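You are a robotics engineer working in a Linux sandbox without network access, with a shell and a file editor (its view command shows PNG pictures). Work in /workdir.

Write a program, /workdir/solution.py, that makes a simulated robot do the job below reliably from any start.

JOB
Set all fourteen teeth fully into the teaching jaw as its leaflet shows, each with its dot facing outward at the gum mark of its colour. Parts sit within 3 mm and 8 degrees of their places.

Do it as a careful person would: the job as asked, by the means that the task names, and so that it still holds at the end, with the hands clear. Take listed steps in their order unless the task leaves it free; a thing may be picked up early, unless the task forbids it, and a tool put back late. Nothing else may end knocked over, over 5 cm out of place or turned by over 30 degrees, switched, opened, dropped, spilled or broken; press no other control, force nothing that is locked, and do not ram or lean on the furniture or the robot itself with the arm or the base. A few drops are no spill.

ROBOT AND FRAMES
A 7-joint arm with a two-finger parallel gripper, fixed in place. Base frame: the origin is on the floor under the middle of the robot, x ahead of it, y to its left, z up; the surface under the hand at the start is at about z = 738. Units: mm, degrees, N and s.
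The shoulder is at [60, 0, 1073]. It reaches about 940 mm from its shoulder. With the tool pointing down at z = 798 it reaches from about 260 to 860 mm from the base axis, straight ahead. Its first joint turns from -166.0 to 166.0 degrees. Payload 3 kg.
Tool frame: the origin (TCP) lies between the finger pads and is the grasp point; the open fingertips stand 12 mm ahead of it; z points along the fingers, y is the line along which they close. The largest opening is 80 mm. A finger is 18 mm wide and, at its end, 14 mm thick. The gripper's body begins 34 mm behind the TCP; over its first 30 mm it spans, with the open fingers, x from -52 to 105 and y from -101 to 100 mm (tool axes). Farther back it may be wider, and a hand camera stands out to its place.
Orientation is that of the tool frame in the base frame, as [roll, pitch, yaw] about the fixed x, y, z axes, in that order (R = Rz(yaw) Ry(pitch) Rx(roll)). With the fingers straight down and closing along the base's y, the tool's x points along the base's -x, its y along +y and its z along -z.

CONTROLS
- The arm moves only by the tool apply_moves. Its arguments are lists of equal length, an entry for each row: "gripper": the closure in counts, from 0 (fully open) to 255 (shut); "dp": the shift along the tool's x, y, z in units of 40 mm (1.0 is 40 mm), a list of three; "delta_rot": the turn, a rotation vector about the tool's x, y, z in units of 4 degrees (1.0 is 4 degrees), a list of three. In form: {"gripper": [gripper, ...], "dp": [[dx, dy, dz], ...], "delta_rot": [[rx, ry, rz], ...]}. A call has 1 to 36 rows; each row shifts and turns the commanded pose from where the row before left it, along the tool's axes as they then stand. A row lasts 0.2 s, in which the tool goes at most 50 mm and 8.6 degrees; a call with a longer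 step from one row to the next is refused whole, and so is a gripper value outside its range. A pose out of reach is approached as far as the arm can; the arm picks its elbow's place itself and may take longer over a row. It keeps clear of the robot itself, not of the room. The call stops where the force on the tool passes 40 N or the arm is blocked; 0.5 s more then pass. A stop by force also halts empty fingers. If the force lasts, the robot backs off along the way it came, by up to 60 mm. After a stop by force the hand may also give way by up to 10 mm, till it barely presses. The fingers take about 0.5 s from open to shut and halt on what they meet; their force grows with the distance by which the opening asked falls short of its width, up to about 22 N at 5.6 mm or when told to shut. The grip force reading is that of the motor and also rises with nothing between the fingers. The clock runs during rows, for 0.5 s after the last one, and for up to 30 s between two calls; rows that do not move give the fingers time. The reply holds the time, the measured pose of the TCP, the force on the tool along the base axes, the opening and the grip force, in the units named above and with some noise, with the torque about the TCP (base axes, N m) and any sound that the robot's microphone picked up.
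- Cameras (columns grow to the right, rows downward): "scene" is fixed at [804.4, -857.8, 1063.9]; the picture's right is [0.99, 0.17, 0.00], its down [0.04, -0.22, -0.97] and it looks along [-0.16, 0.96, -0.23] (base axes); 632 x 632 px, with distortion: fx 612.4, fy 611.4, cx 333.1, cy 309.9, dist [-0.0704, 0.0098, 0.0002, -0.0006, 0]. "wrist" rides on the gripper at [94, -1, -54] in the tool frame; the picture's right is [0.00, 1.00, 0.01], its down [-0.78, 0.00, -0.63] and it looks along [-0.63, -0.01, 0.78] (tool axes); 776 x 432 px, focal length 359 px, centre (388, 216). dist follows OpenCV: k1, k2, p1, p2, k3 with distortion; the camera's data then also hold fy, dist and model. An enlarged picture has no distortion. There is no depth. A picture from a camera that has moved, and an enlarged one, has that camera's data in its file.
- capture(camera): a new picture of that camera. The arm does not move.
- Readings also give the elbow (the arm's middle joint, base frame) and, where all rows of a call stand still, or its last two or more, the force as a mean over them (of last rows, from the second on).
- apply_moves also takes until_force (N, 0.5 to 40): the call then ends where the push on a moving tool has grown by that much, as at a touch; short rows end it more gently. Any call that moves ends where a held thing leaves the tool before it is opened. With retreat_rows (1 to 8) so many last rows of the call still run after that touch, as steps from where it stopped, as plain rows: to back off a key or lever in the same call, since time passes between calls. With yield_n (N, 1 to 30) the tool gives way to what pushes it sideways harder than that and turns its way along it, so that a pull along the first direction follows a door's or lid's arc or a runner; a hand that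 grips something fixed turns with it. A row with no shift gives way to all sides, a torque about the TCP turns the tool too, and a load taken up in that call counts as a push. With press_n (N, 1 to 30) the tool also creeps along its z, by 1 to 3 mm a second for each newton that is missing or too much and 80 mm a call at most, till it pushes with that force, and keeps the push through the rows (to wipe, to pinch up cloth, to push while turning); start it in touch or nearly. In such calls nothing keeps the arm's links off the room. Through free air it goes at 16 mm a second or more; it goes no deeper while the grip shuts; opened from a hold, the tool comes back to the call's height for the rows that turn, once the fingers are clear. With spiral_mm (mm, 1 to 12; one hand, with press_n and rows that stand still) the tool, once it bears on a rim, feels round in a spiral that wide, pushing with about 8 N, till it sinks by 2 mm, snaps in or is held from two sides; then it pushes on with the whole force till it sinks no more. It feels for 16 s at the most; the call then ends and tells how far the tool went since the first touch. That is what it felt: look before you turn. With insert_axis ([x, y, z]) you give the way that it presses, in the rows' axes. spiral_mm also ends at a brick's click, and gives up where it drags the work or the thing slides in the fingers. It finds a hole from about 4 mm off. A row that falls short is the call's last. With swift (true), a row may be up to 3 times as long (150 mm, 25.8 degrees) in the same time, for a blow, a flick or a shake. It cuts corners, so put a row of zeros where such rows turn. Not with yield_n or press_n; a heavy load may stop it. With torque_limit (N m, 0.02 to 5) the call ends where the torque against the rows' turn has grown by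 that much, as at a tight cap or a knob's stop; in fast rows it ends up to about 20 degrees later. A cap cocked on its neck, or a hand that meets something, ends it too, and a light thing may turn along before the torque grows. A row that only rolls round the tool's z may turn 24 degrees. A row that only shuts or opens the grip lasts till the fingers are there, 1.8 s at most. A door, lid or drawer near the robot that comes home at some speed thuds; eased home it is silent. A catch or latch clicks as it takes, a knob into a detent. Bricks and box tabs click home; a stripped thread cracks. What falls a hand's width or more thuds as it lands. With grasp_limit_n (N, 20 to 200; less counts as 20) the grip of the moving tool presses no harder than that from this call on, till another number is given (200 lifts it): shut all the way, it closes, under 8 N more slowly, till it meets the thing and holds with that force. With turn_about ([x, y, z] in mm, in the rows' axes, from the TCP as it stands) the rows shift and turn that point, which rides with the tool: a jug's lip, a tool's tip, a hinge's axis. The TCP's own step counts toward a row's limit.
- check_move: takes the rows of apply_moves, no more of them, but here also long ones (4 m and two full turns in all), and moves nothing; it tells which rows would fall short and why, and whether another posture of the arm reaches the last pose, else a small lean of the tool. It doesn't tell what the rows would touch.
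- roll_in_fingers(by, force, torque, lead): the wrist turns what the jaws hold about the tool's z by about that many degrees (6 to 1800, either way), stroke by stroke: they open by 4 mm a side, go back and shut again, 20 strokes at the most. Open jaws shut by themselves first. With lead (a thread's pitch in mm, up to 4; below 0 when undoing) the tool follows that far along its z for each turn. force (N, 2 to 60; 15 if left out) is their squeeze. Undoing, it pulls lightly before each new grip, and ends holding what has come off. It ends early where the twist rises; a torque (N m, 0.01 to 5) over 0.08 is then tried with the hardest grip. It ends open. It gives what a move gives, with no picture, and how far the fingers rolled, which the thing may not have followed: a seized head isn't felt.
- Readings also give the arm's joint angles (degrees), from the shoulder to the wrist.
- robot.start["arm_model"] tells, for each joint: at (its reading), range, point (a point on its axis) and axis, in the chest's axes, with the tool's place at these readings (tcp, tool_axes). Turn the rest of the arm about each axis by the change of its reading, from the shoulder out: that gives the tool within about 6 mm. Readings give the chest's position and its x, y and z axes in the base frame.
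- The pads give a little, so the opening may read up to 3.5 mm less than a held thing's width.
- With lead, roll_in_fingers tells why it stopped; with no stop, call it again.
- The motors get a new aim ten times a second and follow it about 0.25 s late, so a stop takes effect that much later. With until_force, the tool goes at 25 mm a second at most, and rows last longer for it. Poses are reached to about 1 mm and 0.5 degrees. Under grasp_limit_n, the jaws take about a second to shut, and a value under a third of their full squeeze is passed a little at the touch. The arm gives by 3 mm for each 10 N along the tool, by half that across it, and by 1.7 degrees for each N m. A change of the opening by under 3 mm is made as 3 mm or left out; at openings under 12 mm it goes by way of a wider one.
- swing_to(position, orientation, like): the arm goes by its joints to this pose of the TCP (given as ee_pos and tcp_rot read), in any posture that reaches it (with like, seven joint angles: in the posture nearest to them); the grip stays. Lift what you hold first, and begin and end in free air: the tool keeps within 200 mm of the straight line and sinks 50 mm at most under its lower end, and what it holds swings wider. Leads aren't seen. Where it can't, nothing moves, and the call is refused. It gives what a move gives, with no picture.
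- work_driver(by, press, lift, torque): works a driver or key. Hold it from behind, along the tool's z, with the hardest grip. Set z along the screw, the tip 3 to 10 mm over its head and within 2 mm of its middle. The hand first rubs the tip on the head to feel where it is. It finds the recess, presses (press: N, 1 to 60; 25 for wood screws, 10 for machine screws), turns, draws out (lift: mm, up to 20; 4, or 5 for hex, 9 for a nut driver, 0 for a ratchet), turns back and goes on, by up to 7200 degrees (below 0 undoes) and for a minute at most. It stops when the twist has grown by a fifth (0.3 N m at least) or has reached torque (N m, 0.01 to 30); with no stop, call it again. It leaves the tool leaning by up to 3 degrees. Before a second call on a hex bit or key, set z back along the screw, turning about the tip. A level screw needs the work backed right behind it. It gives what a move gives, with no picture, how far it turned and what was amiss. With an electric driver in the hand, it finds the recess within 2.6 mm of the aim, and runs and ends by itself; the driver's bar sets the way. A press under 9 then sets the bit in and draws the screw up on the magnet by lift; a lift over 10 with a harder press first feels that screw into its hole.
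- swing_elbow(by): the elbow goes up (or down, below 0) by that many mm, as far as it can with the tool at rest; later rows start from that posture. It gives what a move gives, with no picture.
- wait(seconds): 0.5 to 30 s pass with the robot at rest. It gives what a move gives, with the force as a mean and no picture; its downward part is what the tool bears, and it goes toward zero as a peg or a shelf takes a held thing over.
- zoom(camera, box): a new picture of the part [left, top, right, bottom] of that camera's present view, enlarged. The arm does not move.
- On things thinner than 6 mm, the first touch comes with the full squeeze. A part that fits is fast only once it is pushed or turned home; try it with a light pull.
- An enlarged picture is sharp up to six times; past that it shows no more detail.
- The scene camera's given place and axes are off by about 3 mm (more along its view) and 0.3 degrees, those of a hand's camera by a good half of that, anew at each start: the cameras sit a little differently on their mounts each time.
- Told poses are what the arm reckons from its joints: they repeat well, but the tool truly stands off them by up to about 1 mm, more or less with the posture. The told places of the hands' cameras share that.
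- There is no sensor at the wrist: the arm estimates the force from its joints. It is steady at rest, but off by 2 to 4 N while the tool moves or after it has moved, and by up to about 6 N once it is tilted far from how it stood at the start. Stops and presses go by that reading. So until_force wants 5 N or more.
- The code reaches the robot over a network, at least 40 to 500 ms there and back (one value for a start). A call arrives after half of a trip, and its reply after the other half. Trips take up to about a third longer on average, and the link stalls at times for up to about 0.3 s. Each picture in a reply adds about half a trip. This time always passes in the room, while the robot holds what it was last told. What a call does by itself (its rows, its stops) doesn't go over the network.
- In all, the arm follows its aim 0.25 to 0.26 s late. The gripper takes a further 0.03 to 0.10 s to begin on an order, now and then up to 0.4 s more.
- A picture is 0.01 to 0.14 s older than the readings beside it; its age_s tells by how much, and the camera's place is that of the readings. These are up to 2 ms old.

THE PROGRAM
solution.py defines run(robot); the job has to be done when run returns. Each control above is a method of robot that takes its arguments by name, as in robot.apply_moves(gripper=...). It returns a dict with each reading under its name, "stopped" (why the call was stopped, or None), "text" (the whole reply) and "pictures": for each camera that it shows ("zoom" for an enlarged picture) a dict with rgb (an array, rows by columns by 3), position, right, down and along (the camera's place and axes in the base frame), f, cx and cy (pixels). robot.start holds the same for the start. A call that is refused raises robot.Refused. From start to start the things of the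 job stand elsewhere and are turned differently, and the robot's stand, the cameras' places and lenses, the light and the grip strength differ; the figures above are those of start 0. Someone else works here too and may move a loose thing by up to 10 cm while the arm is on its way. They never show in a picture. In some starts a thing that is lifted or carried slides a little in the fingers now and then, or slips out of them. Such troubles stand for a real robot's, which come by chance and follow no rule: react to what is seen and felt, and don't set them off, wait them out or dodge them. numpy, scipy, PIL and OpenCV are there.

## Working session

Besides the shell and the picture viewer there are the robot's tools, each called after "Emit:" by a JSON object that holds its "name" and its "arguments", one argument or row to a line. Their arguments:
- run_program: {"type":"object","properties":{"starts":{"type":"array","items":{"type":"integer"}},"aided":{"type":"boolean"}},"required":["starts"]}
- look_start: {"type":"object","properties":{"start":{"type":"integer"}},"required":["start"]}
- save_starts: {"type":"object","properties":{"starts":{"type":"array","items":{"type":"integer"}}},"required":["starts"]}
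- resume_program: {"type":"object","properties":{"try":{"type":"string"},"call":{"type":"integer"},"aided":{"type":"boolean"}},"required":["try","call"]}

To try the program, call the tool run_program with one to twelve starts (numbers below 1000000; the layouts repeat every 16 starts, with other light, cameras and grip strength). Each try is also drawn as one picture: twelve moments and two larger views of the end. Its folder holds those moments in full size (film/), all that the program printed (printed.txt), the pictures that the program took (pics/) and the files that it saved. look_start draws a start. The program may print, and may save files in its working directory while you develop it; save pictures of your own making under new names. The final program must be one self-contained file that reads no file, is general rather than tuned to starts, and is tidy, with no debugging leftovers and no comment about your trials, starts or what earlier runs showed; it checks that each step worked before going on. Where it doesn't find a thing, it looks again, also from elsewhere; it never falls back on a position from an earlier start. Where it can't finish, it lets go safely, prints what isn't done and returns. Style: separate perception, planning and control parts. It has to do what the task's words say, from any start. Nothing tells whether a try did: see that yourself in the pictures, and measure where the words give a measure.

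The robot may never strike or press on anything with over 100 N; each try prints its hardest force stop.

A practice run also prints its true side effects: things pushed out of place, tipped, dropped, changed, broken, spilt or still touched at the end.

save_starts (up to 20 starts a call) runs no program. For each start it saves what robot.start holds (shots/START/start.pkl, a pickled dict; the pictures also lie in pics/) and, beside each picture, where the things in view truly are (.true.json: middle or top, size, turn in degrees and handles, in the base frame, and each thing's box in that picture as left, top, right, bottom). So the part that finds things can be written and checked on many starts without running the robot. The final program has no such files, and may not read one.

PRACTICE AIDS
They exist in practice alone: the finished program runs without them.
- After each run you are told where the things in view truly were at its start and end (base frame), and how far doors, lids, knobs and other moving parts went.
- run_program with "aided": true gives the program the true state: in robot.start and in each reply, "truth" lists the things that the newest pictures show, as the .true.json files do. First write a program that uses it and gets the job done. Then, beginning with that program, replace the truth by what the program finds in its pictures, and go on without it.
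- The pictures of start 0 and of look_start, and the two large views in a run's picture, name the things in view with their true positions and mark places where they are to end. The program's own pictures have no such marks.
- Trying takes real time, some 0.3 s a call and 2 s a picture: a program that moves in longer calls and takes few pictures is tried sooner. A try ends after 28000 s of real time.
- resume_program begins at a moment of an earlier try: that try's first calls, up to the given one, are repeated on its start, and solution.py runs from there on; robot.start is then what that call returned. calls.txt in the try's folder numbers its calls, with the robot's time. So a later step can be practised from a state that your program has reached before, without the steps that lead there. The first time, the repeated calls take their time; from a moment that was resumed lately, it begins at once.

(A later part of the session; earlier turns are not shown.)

Emit:
{"name": "run_program", "arguments": {
  "starts": [16,17,19,21,22,24,25,27,28,30],
  "aided": true
}}

```text
start 16: the program ran to its end; ended at 1234 s after 644 calls; force stops 0; side effects: none; picture: runs/011_start16/film.png
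truly, at the start (base frame, mm): teaching jaw middle [522.0, 150.0, 754.0], turned -134.0 degrees; small incisor tooth middle [289.0, 320.0, 745.0], turned -79.0 degrees; small incisor tooth middle [749.0, 81.0, 761.0], turned -168.0 degrees; large incisor tooth middle [861.0, -25.0, 761.0], turned -11.0 degrees; large incisor tooth middle [259.0, 347.0, 746.0], turned -18.0 degrees; canine tooth middle [391.0, 194.0, 763.0], turned 26.0 degrees; canine tooth middle [651.0, -149.0, 763.0], turned 73.0 degrees; small premolar tooth middle [647.0, 40.0, 760.0], turned -51.0 degrees; small premolar tooth middle [541.0, 323.0, 760.0], turned 29.0 degrees; large premolar tooth middle [296.0, 454.0, 759.0], turned 43.0 degrees; large premolar tooth middle [592.0, -37.0, 759.0], turned 49.0 degrees; large molar tooth middle [295.0, 289.0, 759.0], turned 156.0 degrees; large molar tooth middle [754.0, -275.0, 759.0], turned -87.0 degrees; small molar tooth middle [795.0, -212.0, 758.0], turned -96.0 degrees; small molar tooth middle [425.0, 448.0, 758.0], turned 105.0 degrees; tooth rack middle [754.0, -59.0, 747.0], turned -47.0 degrees
truly, at the end (base frame, mm): teaching jaw middle [522.0, 150.0, 754.0], turned -134.0 degrees; small incisor tooth middle [481.0, 201.0, 778.0], turned -147.0 degrees; small incisor tooth middle [470.0, 188.0, 778.0], turned -122.0 degrees; large incisor tooth middle [463.0, 171.0, 778.0], turned -100.0 degrees; large incisor tooth middle [498.0, 207.0, 778.0], turned -172.0 degrees; canine tooth middle [518.0, 208.0, 780.0], turned 174.0 degrees; canine tooth middle [463.0, 151.0, 780.0], turned -83.0 degrees; small premolar tooth middle [468.0, 130.0, 777.0], turned -73.0 degrees; small premolar tooth middle [539.0, 204.0, 777.0],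 turned 164.0 degrees; large premolar tooth middle [476.0, 110.0, 777.0], turned -65.0 degrees; large premolar tooth middle [560.0, 197.0, 777.0], turned 157.0 degrees; large molar tooth middle [586.0, 184.0, 776.0], turned 150.0 degrees; large molar tooth middle [490.0, 85.0, 776.0], turned -58.0 degrees; small molar tooth middle [509.0, 59.0, 775.0], turned -50.0 degrees; small molar tooth middle [612.0, 166.0, 775.0], turned 142.0 degrees; tooth rack middle [403.0, 349.0, 747.0], turned -41.0 degrees
#163 Setback: a small incisor is not where it was.
#644 All fourteen teeth are home.
calls 644 pics 152 real 1163 robot 1058

start 17: the program ran to its end; ended at 78 s after 38 calls; force stops 0; side effects: none; picture: runs/011_start17/film.png
truly, at the start (base frame, mm): teaching jaw middle [550.0, 336.0, 754.0], turned -45.0 degrees; small incisor tooth middle [320.0, 380.0, 761.0], turned -20.0 degrees; small incisor tooth middle [877.0, 257.0, 761.0], turned 54.0 degrees; large incisor tooth middle [603.0, 146.0, 762.0], turned -175.0 degrees; large incisor tooth middle [288.0, 432.0, 762.0], turned 92.0 degrees; canine tooth middle [310.0, 546.0, 769.0], turned 100.0 degrees; canine tooth middle [783.0, 247.0, 769.0], turned 67.0 degrees; small premolar tooth middle [705.0, 118.0, 760.0], turned 107.0 degrees; small premolar tooth middle [825.0, 221.0, 766.0], turned -106.0 degrees; large premolar tooth middle [288.0, 687.0, 760.0], turned -108.0 degrees; large premolar tooth middle [427.0, 505.0, 766.0], turned 172.0 degrees; large molar tooth middle [252.0, 649.0, 759.0], turned 111.0 degrees; large molar tooth middle [797.0, 298.0, 759.0], turned 135.0 degrees; small molar tooth middle [699.0, 276.0, 764.0], turned 144.0 degrees; small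 molar tooth middle [164.0, 512.0, 758.0], turned -142.0 degrees; tooth rack middle [363.0, 537.0, 747.0], turned -23.0 degrees
truly, at the end (base frame, mm): teaching jaw middle [550.0, 336.0, 754.0], turned -45.0 degrees; small incisor tooth middle [320.0, 380.0, 761.0], turned -20.0 degrees; small incisor tooth middle [877.0, 257.0, 761.0], turned 54.0 degrees; large incisor tooth middle [603.0, 146.0, 762.0], turned -175.0 degrees; large incisor tooth middle [288.0, 432.0, 762.0], turned 92.0 degrees; canine tooth middle [310.0, 546.0, 769.0], turned 100.0 degrees; canine tooth middle [783.0, 247.0, 769.0], turned 67.0 degrees; small premolar tooth middle [705.0, 118.0, 760.0], turned 107.0 degrees; small premolar tooth middle [825.0, 221.0, 766.0], turned -106.0 degrees; large premolar tooth middle [288.0, 687.0, 760.0], turned -108.0 degrees; large premolar tooth middle [427.0, 505.0, 766.0], turned 172.0 degrees; large molar tooth middle [252.0, 649.0, 759.0], turned 111.0 degrees; large molar tooth middle [797.0, 298.0, 759.0], turned 135.0 degrees; small molar tooth middle [699.0, 276.0, 764.0], turned 144.0 degrees; small molar tooth middle [164.0, 512.0, 758.0], turned -142.0 degrees; used instrument cassette middle [-481.0, -206.0, 892.0], turned 140.0 degrees
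#14 Setback: the robot refused: it found no way there; nothing moved.
#24 Setback: the robot refused: it found no way there; nothing moved.
#38 Setback: the robot refused: it found no way there; nothing moved.
#38 Not done; not in the jaw: small incisor, small incisor, large incisor, large incisor, canine, canine, small pr
calls 38 pics 10 real 73 robot 52

start 19: the program ran to its end; ended at 1252 s after 763 calls; force stops 0; side effects: jaw large premolar l on the floor; picture: runs/011_start19/film.png
truly, at the start (base frame, mm): teaching jaw middle [475.0, 362.0, 751.0], turned -37.0 degrees; small incisor tooth middle [314.0, 648.0, 758.0], turned 28.0 degrees; small incisor tooth middle [324.0, 530.0, 765.0], turned -40.0 degrees; large incisor tooth middle [570.0, 232.0, 765.0], turned -7.0 degrees; large incisor tooth middle [702.0, 145.0, 765.0], turned -86.0 degrees; canine tooth middle [309.0, 452.0, 767.0], turned -64.0 degrees; canine tooth middle [689.0, 307.0, 761.0], turned 16.0 degrees; small premolar tooth middle [608.0, 58.0, 757.0], turned -56.0 degrees; small premolar tooth middle [281.0, 592.0, 764.0], turned 4.0 degrees; large premolar tooth middle [313.0, 399.0, 743.0], turned -107.0 degrees; large premolar tooth middle [822.0, 41.0, 757.0], turned -45.0 degrees; large molar tooth middle [231.0, 400.0, 756.0], turned 104.0 degrees; large molar tooth middle [826.0, 114.0, 756.0], turned 57.0 degrees; small molar tooth middle [703.0, 56.0, 761.0], turned -147.0 degrees; small molar tooth middle [122.0, 534.0, 755.0], turned -167.0 degrees
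truly, at the end (base frame, mm): teaching jaw middle [475.0, 362.0, 751.0], turned -37.0 degrees; small incisor tooth middle [422.0, 309.0, 778.0], turned -49.0 degrees; small incisor tooth middle [438.0, 297.0, 778.0], turned -23.0 degrees; large incisor tooth middle [458.0, 293.0, 778.0], turned -2.0 degrees; large incisor tooth middle [412.0, 327.0, 778.0], turned -74.0 degrees; canine tooth middle [481.0, 295.0, 781.0], turned 15.0 degrees; canine tooth middle [408.0, 350.0, 781.0], turned -86.0 degrees; small premolar tooth middle [410.0, 374.0, 777.0], turned -99.0 degrees; small premolar tooth middle [504.0, 304.0, 777.0], turned 24.0 degrees; large premolar tooth middle [527.0, 316.0, 776.0], turned 32.0 degrees; large molar tooth middle [553.0, 335.0, 775.0], turned 40.0 degrees; large molar tooth middle [426.0, 431.0, 775.0], turned -114.0 degrees; small molar tooth middle [581.0, 361.0, 775.0], turned 47.0 degrees; small molar tooth middle [443.0, 464.0, 775.0], turned -120.0 degrees; tooth rack middle [264.0, 535.0, 742.0], turned -57.0 degrees; tooth rack middle [664.0, 163.0, 742.0], turned -50.0 degrees
#308 Setback: a large premolar has slipped out of the fingers.
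#763 Not done; not in the jaw: large premolar.
calls 763 pics 202 real 1169 robot 1039

start 21: the program ran to its end; ended at 1394 s after 746 calls; force stops 0; side effects: none; picture: runs/011_start21/film.png
truly, at the start (base frame, mm): teaching jaw middle [394.0, 523.0, 764.0], turned -48.0 degrees; small incisor tooth middle [96.0, 738.0, 776.0], turned -164.0 degrees; small incisor tooth middle [496.0, 226.0, 770.0], turned 122.0 degrees; large incisor tooth middle [711.0, 247.0, 771.0], turned -79.0 degrees; large incisor tooth middle [163.0, 756.0, 776.0], turned -133.0 degrees; canine tooth middle [325.0, 654.0, 773.0], turned -152.0 degrees; canine tooth middle [576.0, 452.0, 773.0], turned -7.0 degrees; small premolar tooth middle [469.0, 285.0, 769.0], turned -167.0 degrees; small premolar tooth middle [365.0, 698.0, 769.0], turned -13.0 degrees; large premolar tooth middle [113.0, 586.0, 769.0], turned 107.0 degrees; large premolar tooth middle [713.0, 321.0, 769.0], turned 90.0 degrees; large molar tooth middle [239.0, 832.0, 768.0], turned -132.0 degrees; large molar tooth middle [598.0, 401.0, 768.0], turned 29.0 degrees; small molar tooth middle [611.0, 140.0, 767.0], turned 136.0 degrees; small molar tooth middle [46.0, 730.0, 767.0], turned -6.0 degrees; tooth rack middle [556.0, 317.0, 756.0], turned 131.0 degrees
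truly, at the end (base frame, mm): teaching jaw middle [394.0, 523.0, 764.0], turned -48.0 degrees; small incisor tooth middle [351.0, 473.0, 787.0], turned -36.0 degrees; small incisor tooth middle [340.0, 486.0, 787.0], turned -61.0 degrees; large incisor tooth middle [335.0, 503.0, 788.0], turned -85.0 degrees; large incisor tooth middle [368.0, 466.0, 788.0], turned -17.0 degrees; canine tooth middle [335.0, 523.0, 790.0], turned -100.0 degrees; canine tooth middle [388.0, 464.0, 790.0], turned 2.0 degrees; small premolar tooth middle [409.0, 467.0, 787.0], turned 12.0 degrees; small premolar tooth middle [341.0, 544.0, 787.0], turned -110.0 degrees; large premolar tooth middle [431.0, 473.0, 786.0], turned 21.0 degrees; large premolar tooth middle [350.0, 565.0, 786.0], turned -118.0 degrees; large molar tooth middle [456.0, 486.0, 785.0], turned 28.0 degrees; large molar tooth middle [364.0, 589.0, 785.0], turned -126.0 degrees; small molar tooth middle [484.0, 503.0, 784.0], turned 34.0 degrees; small molar tooth middle [385.0, 615.0, 784.0], turned -132.0 degrees; tooth rack middle [556.0, 317.0, 756.0], turned 131.0 degrees
#262 Setback: the canine does not go in.
#350 Setback: a small premolar has slipped out of the fingers.
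#746 All fourteen teeth are home.
calls 746 pics 193 real 1345 robot 1200

start 22: the program ran to its end; ended at 800 s after 499 calls; force stops 0; side effects: none; picture: runs/011_start22/film.png
truly, at the start (base frame, mm): teaching jaw middle [584.0, 356.0, 749.0], turned -44.0 degrees; small incisor tooth middle [515.0, 573.0, 756.0], turned -52.0 degrees; small incisor tooth middle [595.0, 173.0, 756.0], turned -79.0 degrees; large incisor tooth middle [923.0, 65.0, 757.0], turned -59.0 degrees; large incisor tooth middle [453.0, 587.0, 757.0], turned -175.0 degrees; canine tooth middle [230.0, 589.0, 759.0], turned -165.0 degrees; canine tooth middle [580.0, 119.0, 759.0], turned -24.0 degrees; small premolar tooth middle [719.0, 256.0, 762.0], turned 97.0 degrees; small premolar tooth middle [430.0, 469.0, 762.0], turned -175.0 degrees; large premolar tooth middle [393.0, 532.0, 761.0], turned -12.0 degrees; large premolar tooth middle [769.0, 106.0, 761.0], turned -64.0 degrees; large molar tooth middle [364.0, 652.0, 760.0], turned -175.0 degrees; large molar tooth middle [791.0, -3.0, 754.0], turned -51.0 degrees; small molar tooth middle [651.0, 90.0, 753.0], turned 58.0 degrees; small molar tooth middle [402.0, 691.0, 753.0], turned 33.0 degrees; tooth rack middle [386.0, 542.0, 741.0], turned -53.0 degrees
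truly, at the end (base frame, mm): teaching jaw middle [584.0, 356.0, 749.0], turned -44.0 degrees; small incisor tooth middle [541.0, 297.0, 775.0], turned -31.0 degrees; small incisor tooth middle [527.0, 311.0, 775.0], turned -57.0 degrees; large incisor tooth middle [520.0, 330.0, 776.0], turned -79.0 degrees; large incisor tooth middle [560.0, 291.0, 776.0], turned -9.0 degrees; canine tooth middle [519.0, 352.0, 778.0], turned -93.0 degrees; canine tooth middle [583.0, 290.0, 778.0], turned 7.0 degrees; small premolar tooth middle [523.0, 376.0, 775.0], turned -105.0 degrees; small premolar tooth middle [606.0, 296.0, 775.0], turned 18.0 degrees; large premolar tooth middle [629.0, 305.0, 774.0], turned 25.0 degrees; large premolar tooth middle [531.0, 399.0, 774.0], turned -113.0 degrees; large molar tooth middle [657.0, 321.0, 773.0], turned 33.0 degrees; large molar tooth middle [546.0, 428.0, 773.0], turned -121.0 degrees; small molar tooth middle [566.0, 458.0, 772.0], turned -126.0 degrees; small molar tooth middle [687.0, 342.0, 772.0], turned 39.0 degrees; tooth rack middle [754.0, 163.0, 741.0], turned -43.0 degrees
#499 All fourteen teeth are home.
calls 499 pics 123 real 816 robot 719

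start 24: the program ran to its end; ended at 839 s after 480 calls; force stops 0; side effects: none; picture: runs/011_start24/film.png
truly, at the start (base frame, mm): teaching jaw middle [546.0, 258.0, 761.0], turned -36.0 degrees; small incisor tooth middle [378.0, 397.0, 774.0], turned -95.0 degrees; small incisor tooth middle [696.0, 213.0, 768.0], turned 108.0 degrees; large incisor tooth middle [862.0, 70.0, 769.0], turned 166.0 degrees; large incisor tooth middle [307.0, 588.0, 769.0], turned 64.0 degrees; canine tooth middle [232.0, 538.0, 771.0], turned -150.0 degrees; canine tooth middle [829.0, -13.0, 771.0], turned -129.0 degrees; small premolar tooth middle [637.0, 41.0, 768.0], turned 120.0 degrees; small premolar tooth middle [372.0, 335.0, 768.0], turned 140.0 degrees; large premolar tooth middle [508.0, 512.0, 767.0], turned 19.0 degrees; large premolar tooth middle [725.0, 120.0, 773.0], turned 32.0 degrees; large molar tooth middle [441.0, 591.0, 766.0], turned 135.0 degrees; large molar tooth middle [581.0, 85.0, 766.0], turned -163.0 degrees; small molar tooth middle [683.0, -16.0, 765.0], turned -54.0 degrees; small molar tooth middle [507.0, 440.0, 765.0], turned 137.0 degrees; tooth rack middle [744.0, 89.0, 754.0], turned -53.0 degrees
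truly, at the end (base frame, mm): teaching jaw middle [546.0, 258.0, 761.0], turned -36.0 degrees; small incisor tooth middle [514.0, 199.0, 786.0], turned -23.0 degrees; small incisor tooth middle [500.0, 209.0, 786.0], turned -49.0 degrees; large incisor tooth middle [532.0, 195.0, 787.0], turned -2.0 degrees; large incisor tooth middle [490.0, 226.0, 787.0], turned -71.0 degrees; canine tooth middle [553.0, 198.0, 789.0], turned 14.0 degrees; canine tooth middle [487.0, 246.0, 789.0], turned -87.0 degrees; small premolar tooth middle [488.0, 269.0, 785.0], turned -98.0 degrees; small premolar tooth middle [574.0, 205.0, 785.0], turned 26.0 degrees; large premolar tooth middle [594.0, 216.0, 785.0], turned 33.0 degrees; large premolar tooth middle [492.0, 291.0, 785.0], turned -106.0 degrees; large molar tooth middle [618.0, 234.0, 784.0], turned 41.0 degrees; large molar tooth middle [502.0, 319.0, 784.0], turned -113.0 degrees; small molar tooth middle [517.0, 350.0, 783.0], turned -120.0 degrees; small molar tooth middle [642.0, 257.0, 783.0], turned 48.0 degrees; tooth rack middle [744.0, 89.0, 754.0], turned -53.0 degrees
#480 All fourteen teeth are home.
calls 480 pics 121 real 834 robot 736

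start 25: the program ran to its end; ended at 1038 s after 638 calls; force stops 0; side effects: none; picture: runs/011_start25/film.png
truly, at the start (base frame, mm): teaching jaw middle [554.0, 239.0, 757.0], turned -48.0 degrees; small incisor tooth middle [331.0, 595.0, 764.0], turned 94.0 degrees; small incisor tooth middle [763.0, 97.0, 764.0], turned -78.0 degrees; large incisor tooth middle [666.0, 60.0, 771.0], turned 94.0 degrees; large incisor tooth middle [487.0, 451.0, 765.0], turned 114.0 degrees; canine tooth middle [270.0, 488.0, 773.0], turned -147.0 degrees; canine tooth middle [751.0, 18.0, 773.0], turned -90.0 degrees; small premolar tooth middle [821.0, 72.0, 763.0], turned -23.0 degrees; small premolar tooth middle [427.0, 534.0, 763.0], turned 23.0 degrees; large premolar tooth middle [195.0, 434.0, 762.0], turned -95.0 degrees; large premolar tooth middle [692.0, -124.0, 762.0], turned 128.0 degrees; large molar tooth middle [298.0, 306.0, 761.0], turned -101.0 degrees; large molar tooth middle [635.0, -34.0, 761.0], turned -71.0 degrees; small molar tooth middle [745.0, 141.0, 761.0], turned -137.0 degrees; small molar tooth middle [411.0, 368.0, 767.0], turned 144.0 degrees; tooth rack middle [701.0, 7.0, 748.0], turned -56.0 degrees
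truly, at the end (base frame, mm): teaching jaw middle [554.0, 239.0, 757.0], turned -48.0 degrees; small incisor tooth middle [494.0, 197.0, 783.0], turned -64.0 degrees; small incisor tooth middle [507.0, 183.0, 783.0], turned -36.0 degrees; large incisor tooth middle [525.0, 175.0, 784.0], turned -14.0 degrees; large incisor tooth middle [487.0, 216.0, 784.0], turned -86.0 degrees; canine tooth middle [488.0, 240.0, 786.0], turned -98.0 degrees; canine tooth middle [548.0, 173.0, 786.0], turned 1.0 degrees; small premolar tooth middle [494.0, 263.0, 783.0], turned -110.0 degrees; small premolar tooth middle [572.0, 176.0, 783.0], turned 13.0 degrees; large premolar tooth middle [596.0, 184.0, 782.0], turned 21.0 degrees; large premolar tooth middle [504.0, 286.0, 782.0], turned -116.0 degrees; large molar tooth middle [625.0, 198.0, 781.0], turned 29.0 degrees; large molar tooth middle [520.0, 314.0, 781.0], turned -124.0 degrees; small molar tooth middle [543.0, 342.0, 780.0], turned -133.0 degrees; small molar tooth middle [656.0, 217.0, 780.0], turned 35.0 degrees; tooth rack middle [367.0, 436.0, 748.0], turned -46.0 degrees
#439 Setback: a small molar has slipped out of the fingers.
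#489 Setback: there is no way to take the small molar.
#510 Setback: there is no way to take the small molar.
#540 Setback: a small molar has slipped out of the fingers.
#638 All fourteen teeth are home.
calls 638 pics 159 real 1013 robot 902

start 27: the program ran to its end; ended at 1000 s after 557 calls; force stops 0; side effects: none; picture: runs/011_start27/film.png
truly, at the start (base frame, mm): teaching jaw middle [525.0, 171.0, 762.0], turned -40.0 degrees; small incisor tooth middle [319.0, 308.0, 768.0], turned -43.0 degrees; small incisor tooth middle [365.0, 436.0, 774.0], turned -65.0 degrees; large incisor tooth middle [578.0, -118.0, 769.0], turned 101.0 degrees; large incisor tooth middle [771.0, -119.0, 775.0], turned 49.0 degrees; canine tooth middle [191.0, 334.0, 771.0], turned -172.0 degrees; canine tooth middle [771.0, -144.0, 777.0], turned -171.0 degrees; small premolar tooth middle [496.0, -49.0, 768.0], turned -44.0 degrees; small premolar tooth middle [357.0, 250.0, 768.0], turned -28.0 degrees; large premolar tooth middle [324.0, 371.0, 767.0], turned -79.0 degrees; large premolar tooth middle [776.0, -243.0, 767.0], turned -158.0 degrees; large molar tooth middle [384.0, 486.0, 772.0], turned 142.0 degrees; large molar tooth middle [651.0, 45.0, 766.0], turned 92.0 degrees; small molar tooth middle [739.0, 73.0, 765.0], turned -30.0 degrees; small molar tooth middle [293.0, 505.0, 765.0], turned 32.0 degrees; tooth rack middle [709.0, -71.0, 754.0], turned -50.0 degrees
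truly, at the end (base frame, mm): teaching jaw middle [525.0, 171.0, 762.0], turned -40.0 degrees; small incisor tooth middle [488.0, 114.0, 786.0], turned -29.0 degrees; small incisor tooth middle [475.0, 126.0, 786.0], turned -54.0 degrees; large incisor tooth middle [506.0, 109.0, 787.0], turned -5.0 degrees; large incisor tooth middle [466.0, 143.0, 787.0], turned -75.0 degrees; canine tooth middle [527.0, 110.0, 789.0], turned 9.0 degrees; canine tooth middle [464.0, 164.0, 789.0], turned -92.0 degrees; small premolar tooth middle [467.0, 186.0, 786.0], turned -102.0 degrees; small premolar tooth middle [549.0, 116.0, 786.0], turned 21.0 degrees; large premolar tooth middle [473.0, 208.0, 785.0], turned -110.0 degrees; large premolar tooth middle [570.0, 126.0, 785.0], turned 29.0 degrees; large molar tooth middle [485.0, 235.0, 784.0], turned -118.0 degrees; large molar tooth middle [595.0, 142.0, 784.0], turned 36.0 degrees; small molar tooth middle [621.0, 163.0, 783.0], turned 43.0 degrees; small molar tooth middle [502.0, 265.0, 783.0], turned -125.0 degrees; tooth rack middle [401.0, 397.0, 754.0], turned -47.0 degrees
#242 Setback: the canine does not go in.
#557 All fourteen teeth are home.
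calls 557 pics 136 real 961 robot 889

start 28: the program ran to its end; ended at 853 s after 488 calls; force stops 0; side effects: none; picture: runs/011_start28/film.png
truly, at the start (base frame, mm): teaching jaw middle [444.0, 302.0, 748.0], turned -46.0 degrees; small incisor tooth middle [155.0, 407.0, 756.0], turned 67.0 degrees; small incisor tooth middle [802.0, 63.0, 756.0], turned -80.0 degrees; large incisor tooth middle [723.0, 261.0, 756.0], turned 167.0 degrees; large incisor tooth middle [382.0, 518.0, 756.0], turned -138.0 degrees; canine tooth middle [61.0, 476.0, 758.0], turned 108.0 degrees; canine tooth middle [679.0, -32.0, 758.0], turned 77.0 degrees; small premolar tooth middle [619.0, -6.0, 755.0], turned 163.0 degrees; small premolar tooth middle [199.0, 372.0, 755.0], turned 115.0 degrees; large premolar tooth middle [256.0, 646.0, 754.0], turned -121.0 degrees; large premolar tooth middle [540.0, 78.0, 754.0], turned -72.0 degrees; large molar tooth middle [322.0, 603.0, 753.0], turned -35.0 degrees; large molar tooth middle [498.0, 129.0, 753.0], turned -16.0 degrees; small molar tooth middle [675.0, 327.0, 752.0], turned 60.0 degrees; small molar tooth middle [182.0, 600.0, 752.0], turned 137.0 degrees; tooth rack middle [660.0, 142.0, 740.0], turned -52.0 degrees
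truly, at the end (base frame, mm): teaching jaw middle [444.0, 302.0, 748.0], turned -46.0 degrees; small incisor tooth middle [400.0, 245.0, 774.0], turned -33.0 degrees; small incisor tooth middle [387.0, 259.0, 774.0], turned -59.0 degrees; large incisor tooth middle [380.0, 278.0, 775.0], turned -81.0 degrees; large incisor tooth middle [418.0, 238.0, 775.0], turned -12.0 degrees; canine tooth middle [440.0, 237.0, 777.0], turned 5.0 degrees; canine tooth middle [380.0, 300.0, 777.0], turned -96.0 degrees; small premolar tooth middle [385.0, 323.0, 774.0], turned -108.0 degrees; small premolar tooth middle [463.0, 242.0, 774.0], turned 15.0 degrees; large premolar tooth middle [393.0, 346.0, 773.0], turned -115.0 degrees; large premolar tooth middle [487.0, 249.0, 773.0], turned 23.0 degrees; large molar tooth middle [409.0, 373.0, 772.0], turned -122.0 degrees; large molar tooth middle [515.0, 264.0, 772.0], turned 30.0 degrees; small molar tooth middle [430.0, 402.0, 771.0], turned -130.0 degrees; small molar tooth middle [544.0, 284.0, 771.0], turned 38.0 degrees; tooth rack middle [269.0, 498.0, 740.0], turned 137.0 degrees
#488 All fourteen teeth are home.
calls 488 pics 120 real 832 robot 755

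start 30: the program ran to its end; ended at 773 s after 474 calls; force stops 0; side effects: none; picture: runs/011_start30/film.png
truly, at the start (base frame, mm): teaching jaw middle [511.0, 285.0, 752.0], turned -50.0 degrees; small incisor tooth middle [286.0, 390.0, 759.0], turned 121.0 degrees; small incisor tooth middle [657.0, -24.0, 759.0], turned 178.0 degrees; large incisor tooth middle [848.0, 75.0, 760.0], turned 106.0 degrees; large incisor tooth middle [346.0, 495.0, 766.0], turned -127.0 degrees; canine tooth middle [469.0, 476.0, 762.0], turned 72.0 degrees; canine tooth middle [585.0, 51.0, 762.0], turned -155.0 degrees; small premolar tooth middle [598.0, 124.0, 765.0], turned 94.0 degrees; small premolar tooth middle [184.0, 471.0, 759.0], turned 173.0 degrees; large premolar tooth middle [382.0, 507.0, 764.0], turned -84.0 degrees; large premolar tooth middle [713.0, 219.0, 758.0], turned 37.0 degrees; large molar tooth middle [340.0, 586.0, 763.0], turned -152.0 degrees; large molar tooth middle [729.0, -118.0, 757.0], turned -136.0 degrees; small molar tooth middle [808.0, -101.0, 756.0], turned 141.0 degrees; small molar tooth middle [211.0, 405.0, 756.0], turned 42.0 degrees; tooth rack middle [333.0, 487.0, 744.0], turned -60.0 degrees
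truly, at the end (base frame, mm): teaching jaw middle [511.0, 285.0, 752.0], turned -50.0 degrees; small incisor tooth middle [450.0, 246.0, 778.0], turned -63.0 degrees; small incisor tooth middle [462.0, 232.0, 778.0], turned -37.0 degrees; large incisor tooth middle [445.0, 265.0, 779.0], turned -85.0 degrees; large incisor tooth middle [480.0, 223.0, 779.0], turned -14.0 degrees; canine tooth middle [502.0, 221.0, 781.0], turned 0.0 degrees; canine tooth middle [446.0, 288.0, 781.0], turned -102.0 degrees; small premolar tooth middle [526.0, 222.0, 778.0], turned 13.0 degrees; small premolar tooth middle [453.0, 311.0, 778.0], turned -111.0 degrees; large premolar tooth middle [549.0, 229.0, 777.0], turned 20.0 degrees; large premolar tooth middle [464.0, 333.0, 777.0], turned -120.0 degrees; large molar tooth middle [578.0, 241.0, 776.0], turned 27.0 degrees; large molar tooth middle [481.0, 359.0, 776.0], turned -128.0 degrees; small molar tooth middle [610.0, 259.0, 775.0], turned 32.0 degrees; small molar tooth middle [505.0, 386.0, 775.0], turned -135.0 degrees; tooth rack middle [333.0, 487.0, 744.0], turned -60.0 degrees
#474 All fourteen teeth are home.
calls 474 pics 116 real 766 robot 693
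```

```bash
cd /workdir && ls && wc -l src/* && tail -30 /tmp/mc_a.txt && tail -30 /tmp/mc_b.txt
```

```text
build.sh
dev
pics
runs
shots
show_truth.py
solution.py
src
src_bak_010
start0
summ.py
   117 src/p0_geometry.py
   161 src/p1_shapes.py
   117 src/p2_view.py
   146 src/p3_jaw.py
   249 src/p4_toothfit.py
   155 src/p5_table.py
   100 src/p6_world.py
   289 src/p7_room.py
   163 src/p8_plan.py
   541 src/p9_control.py
  2038 total
 seed
     6
     stand 118 near 6 floor 10
     small premolar [553. 154.] t85 NONE 8s
     there is no way to take the small premolar
Traceback (most recent call last):
  File "/workdir/dev/t_sim.py", line 65, in <module>
    R,sc,F,t=scatter(s,seed); info='stand %.0f near %.0f floor %.0f'%(sc.table.stand_distance(t.points).min(),cKDTree(sc.room(t).points[:,:2]).query(t.points[:,:2])[0].min(),t.points[:,2].min()-sc.table.z)
             ~~~~~~~^^^^^^^^
  File "/workdir/dev/t_sim.py", line 47, in scatter
    rng=np.random.default_rng(seed+1000*s); R,sc,F=setup(s); i=rng.integers(14); t=sc.teeth[i]
                                                                                   ~~~~~~~~^^^
IndexError: list index out of range
start 2 [2, 2, 2, 2, 3, 2, 2, 3, 3, 2, 3, 2, 2, 2, 2, 2, 3, 3, 3, 3, 2, 3, 2, 2, 3]
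start 13 [2, 3, 2, 2, 2, 2, 2, 2, 2, 2, 3, 3, 2, 3, 2, 2, 2, 3, 2, 2, 2, 3, 2, 3, 2]
```

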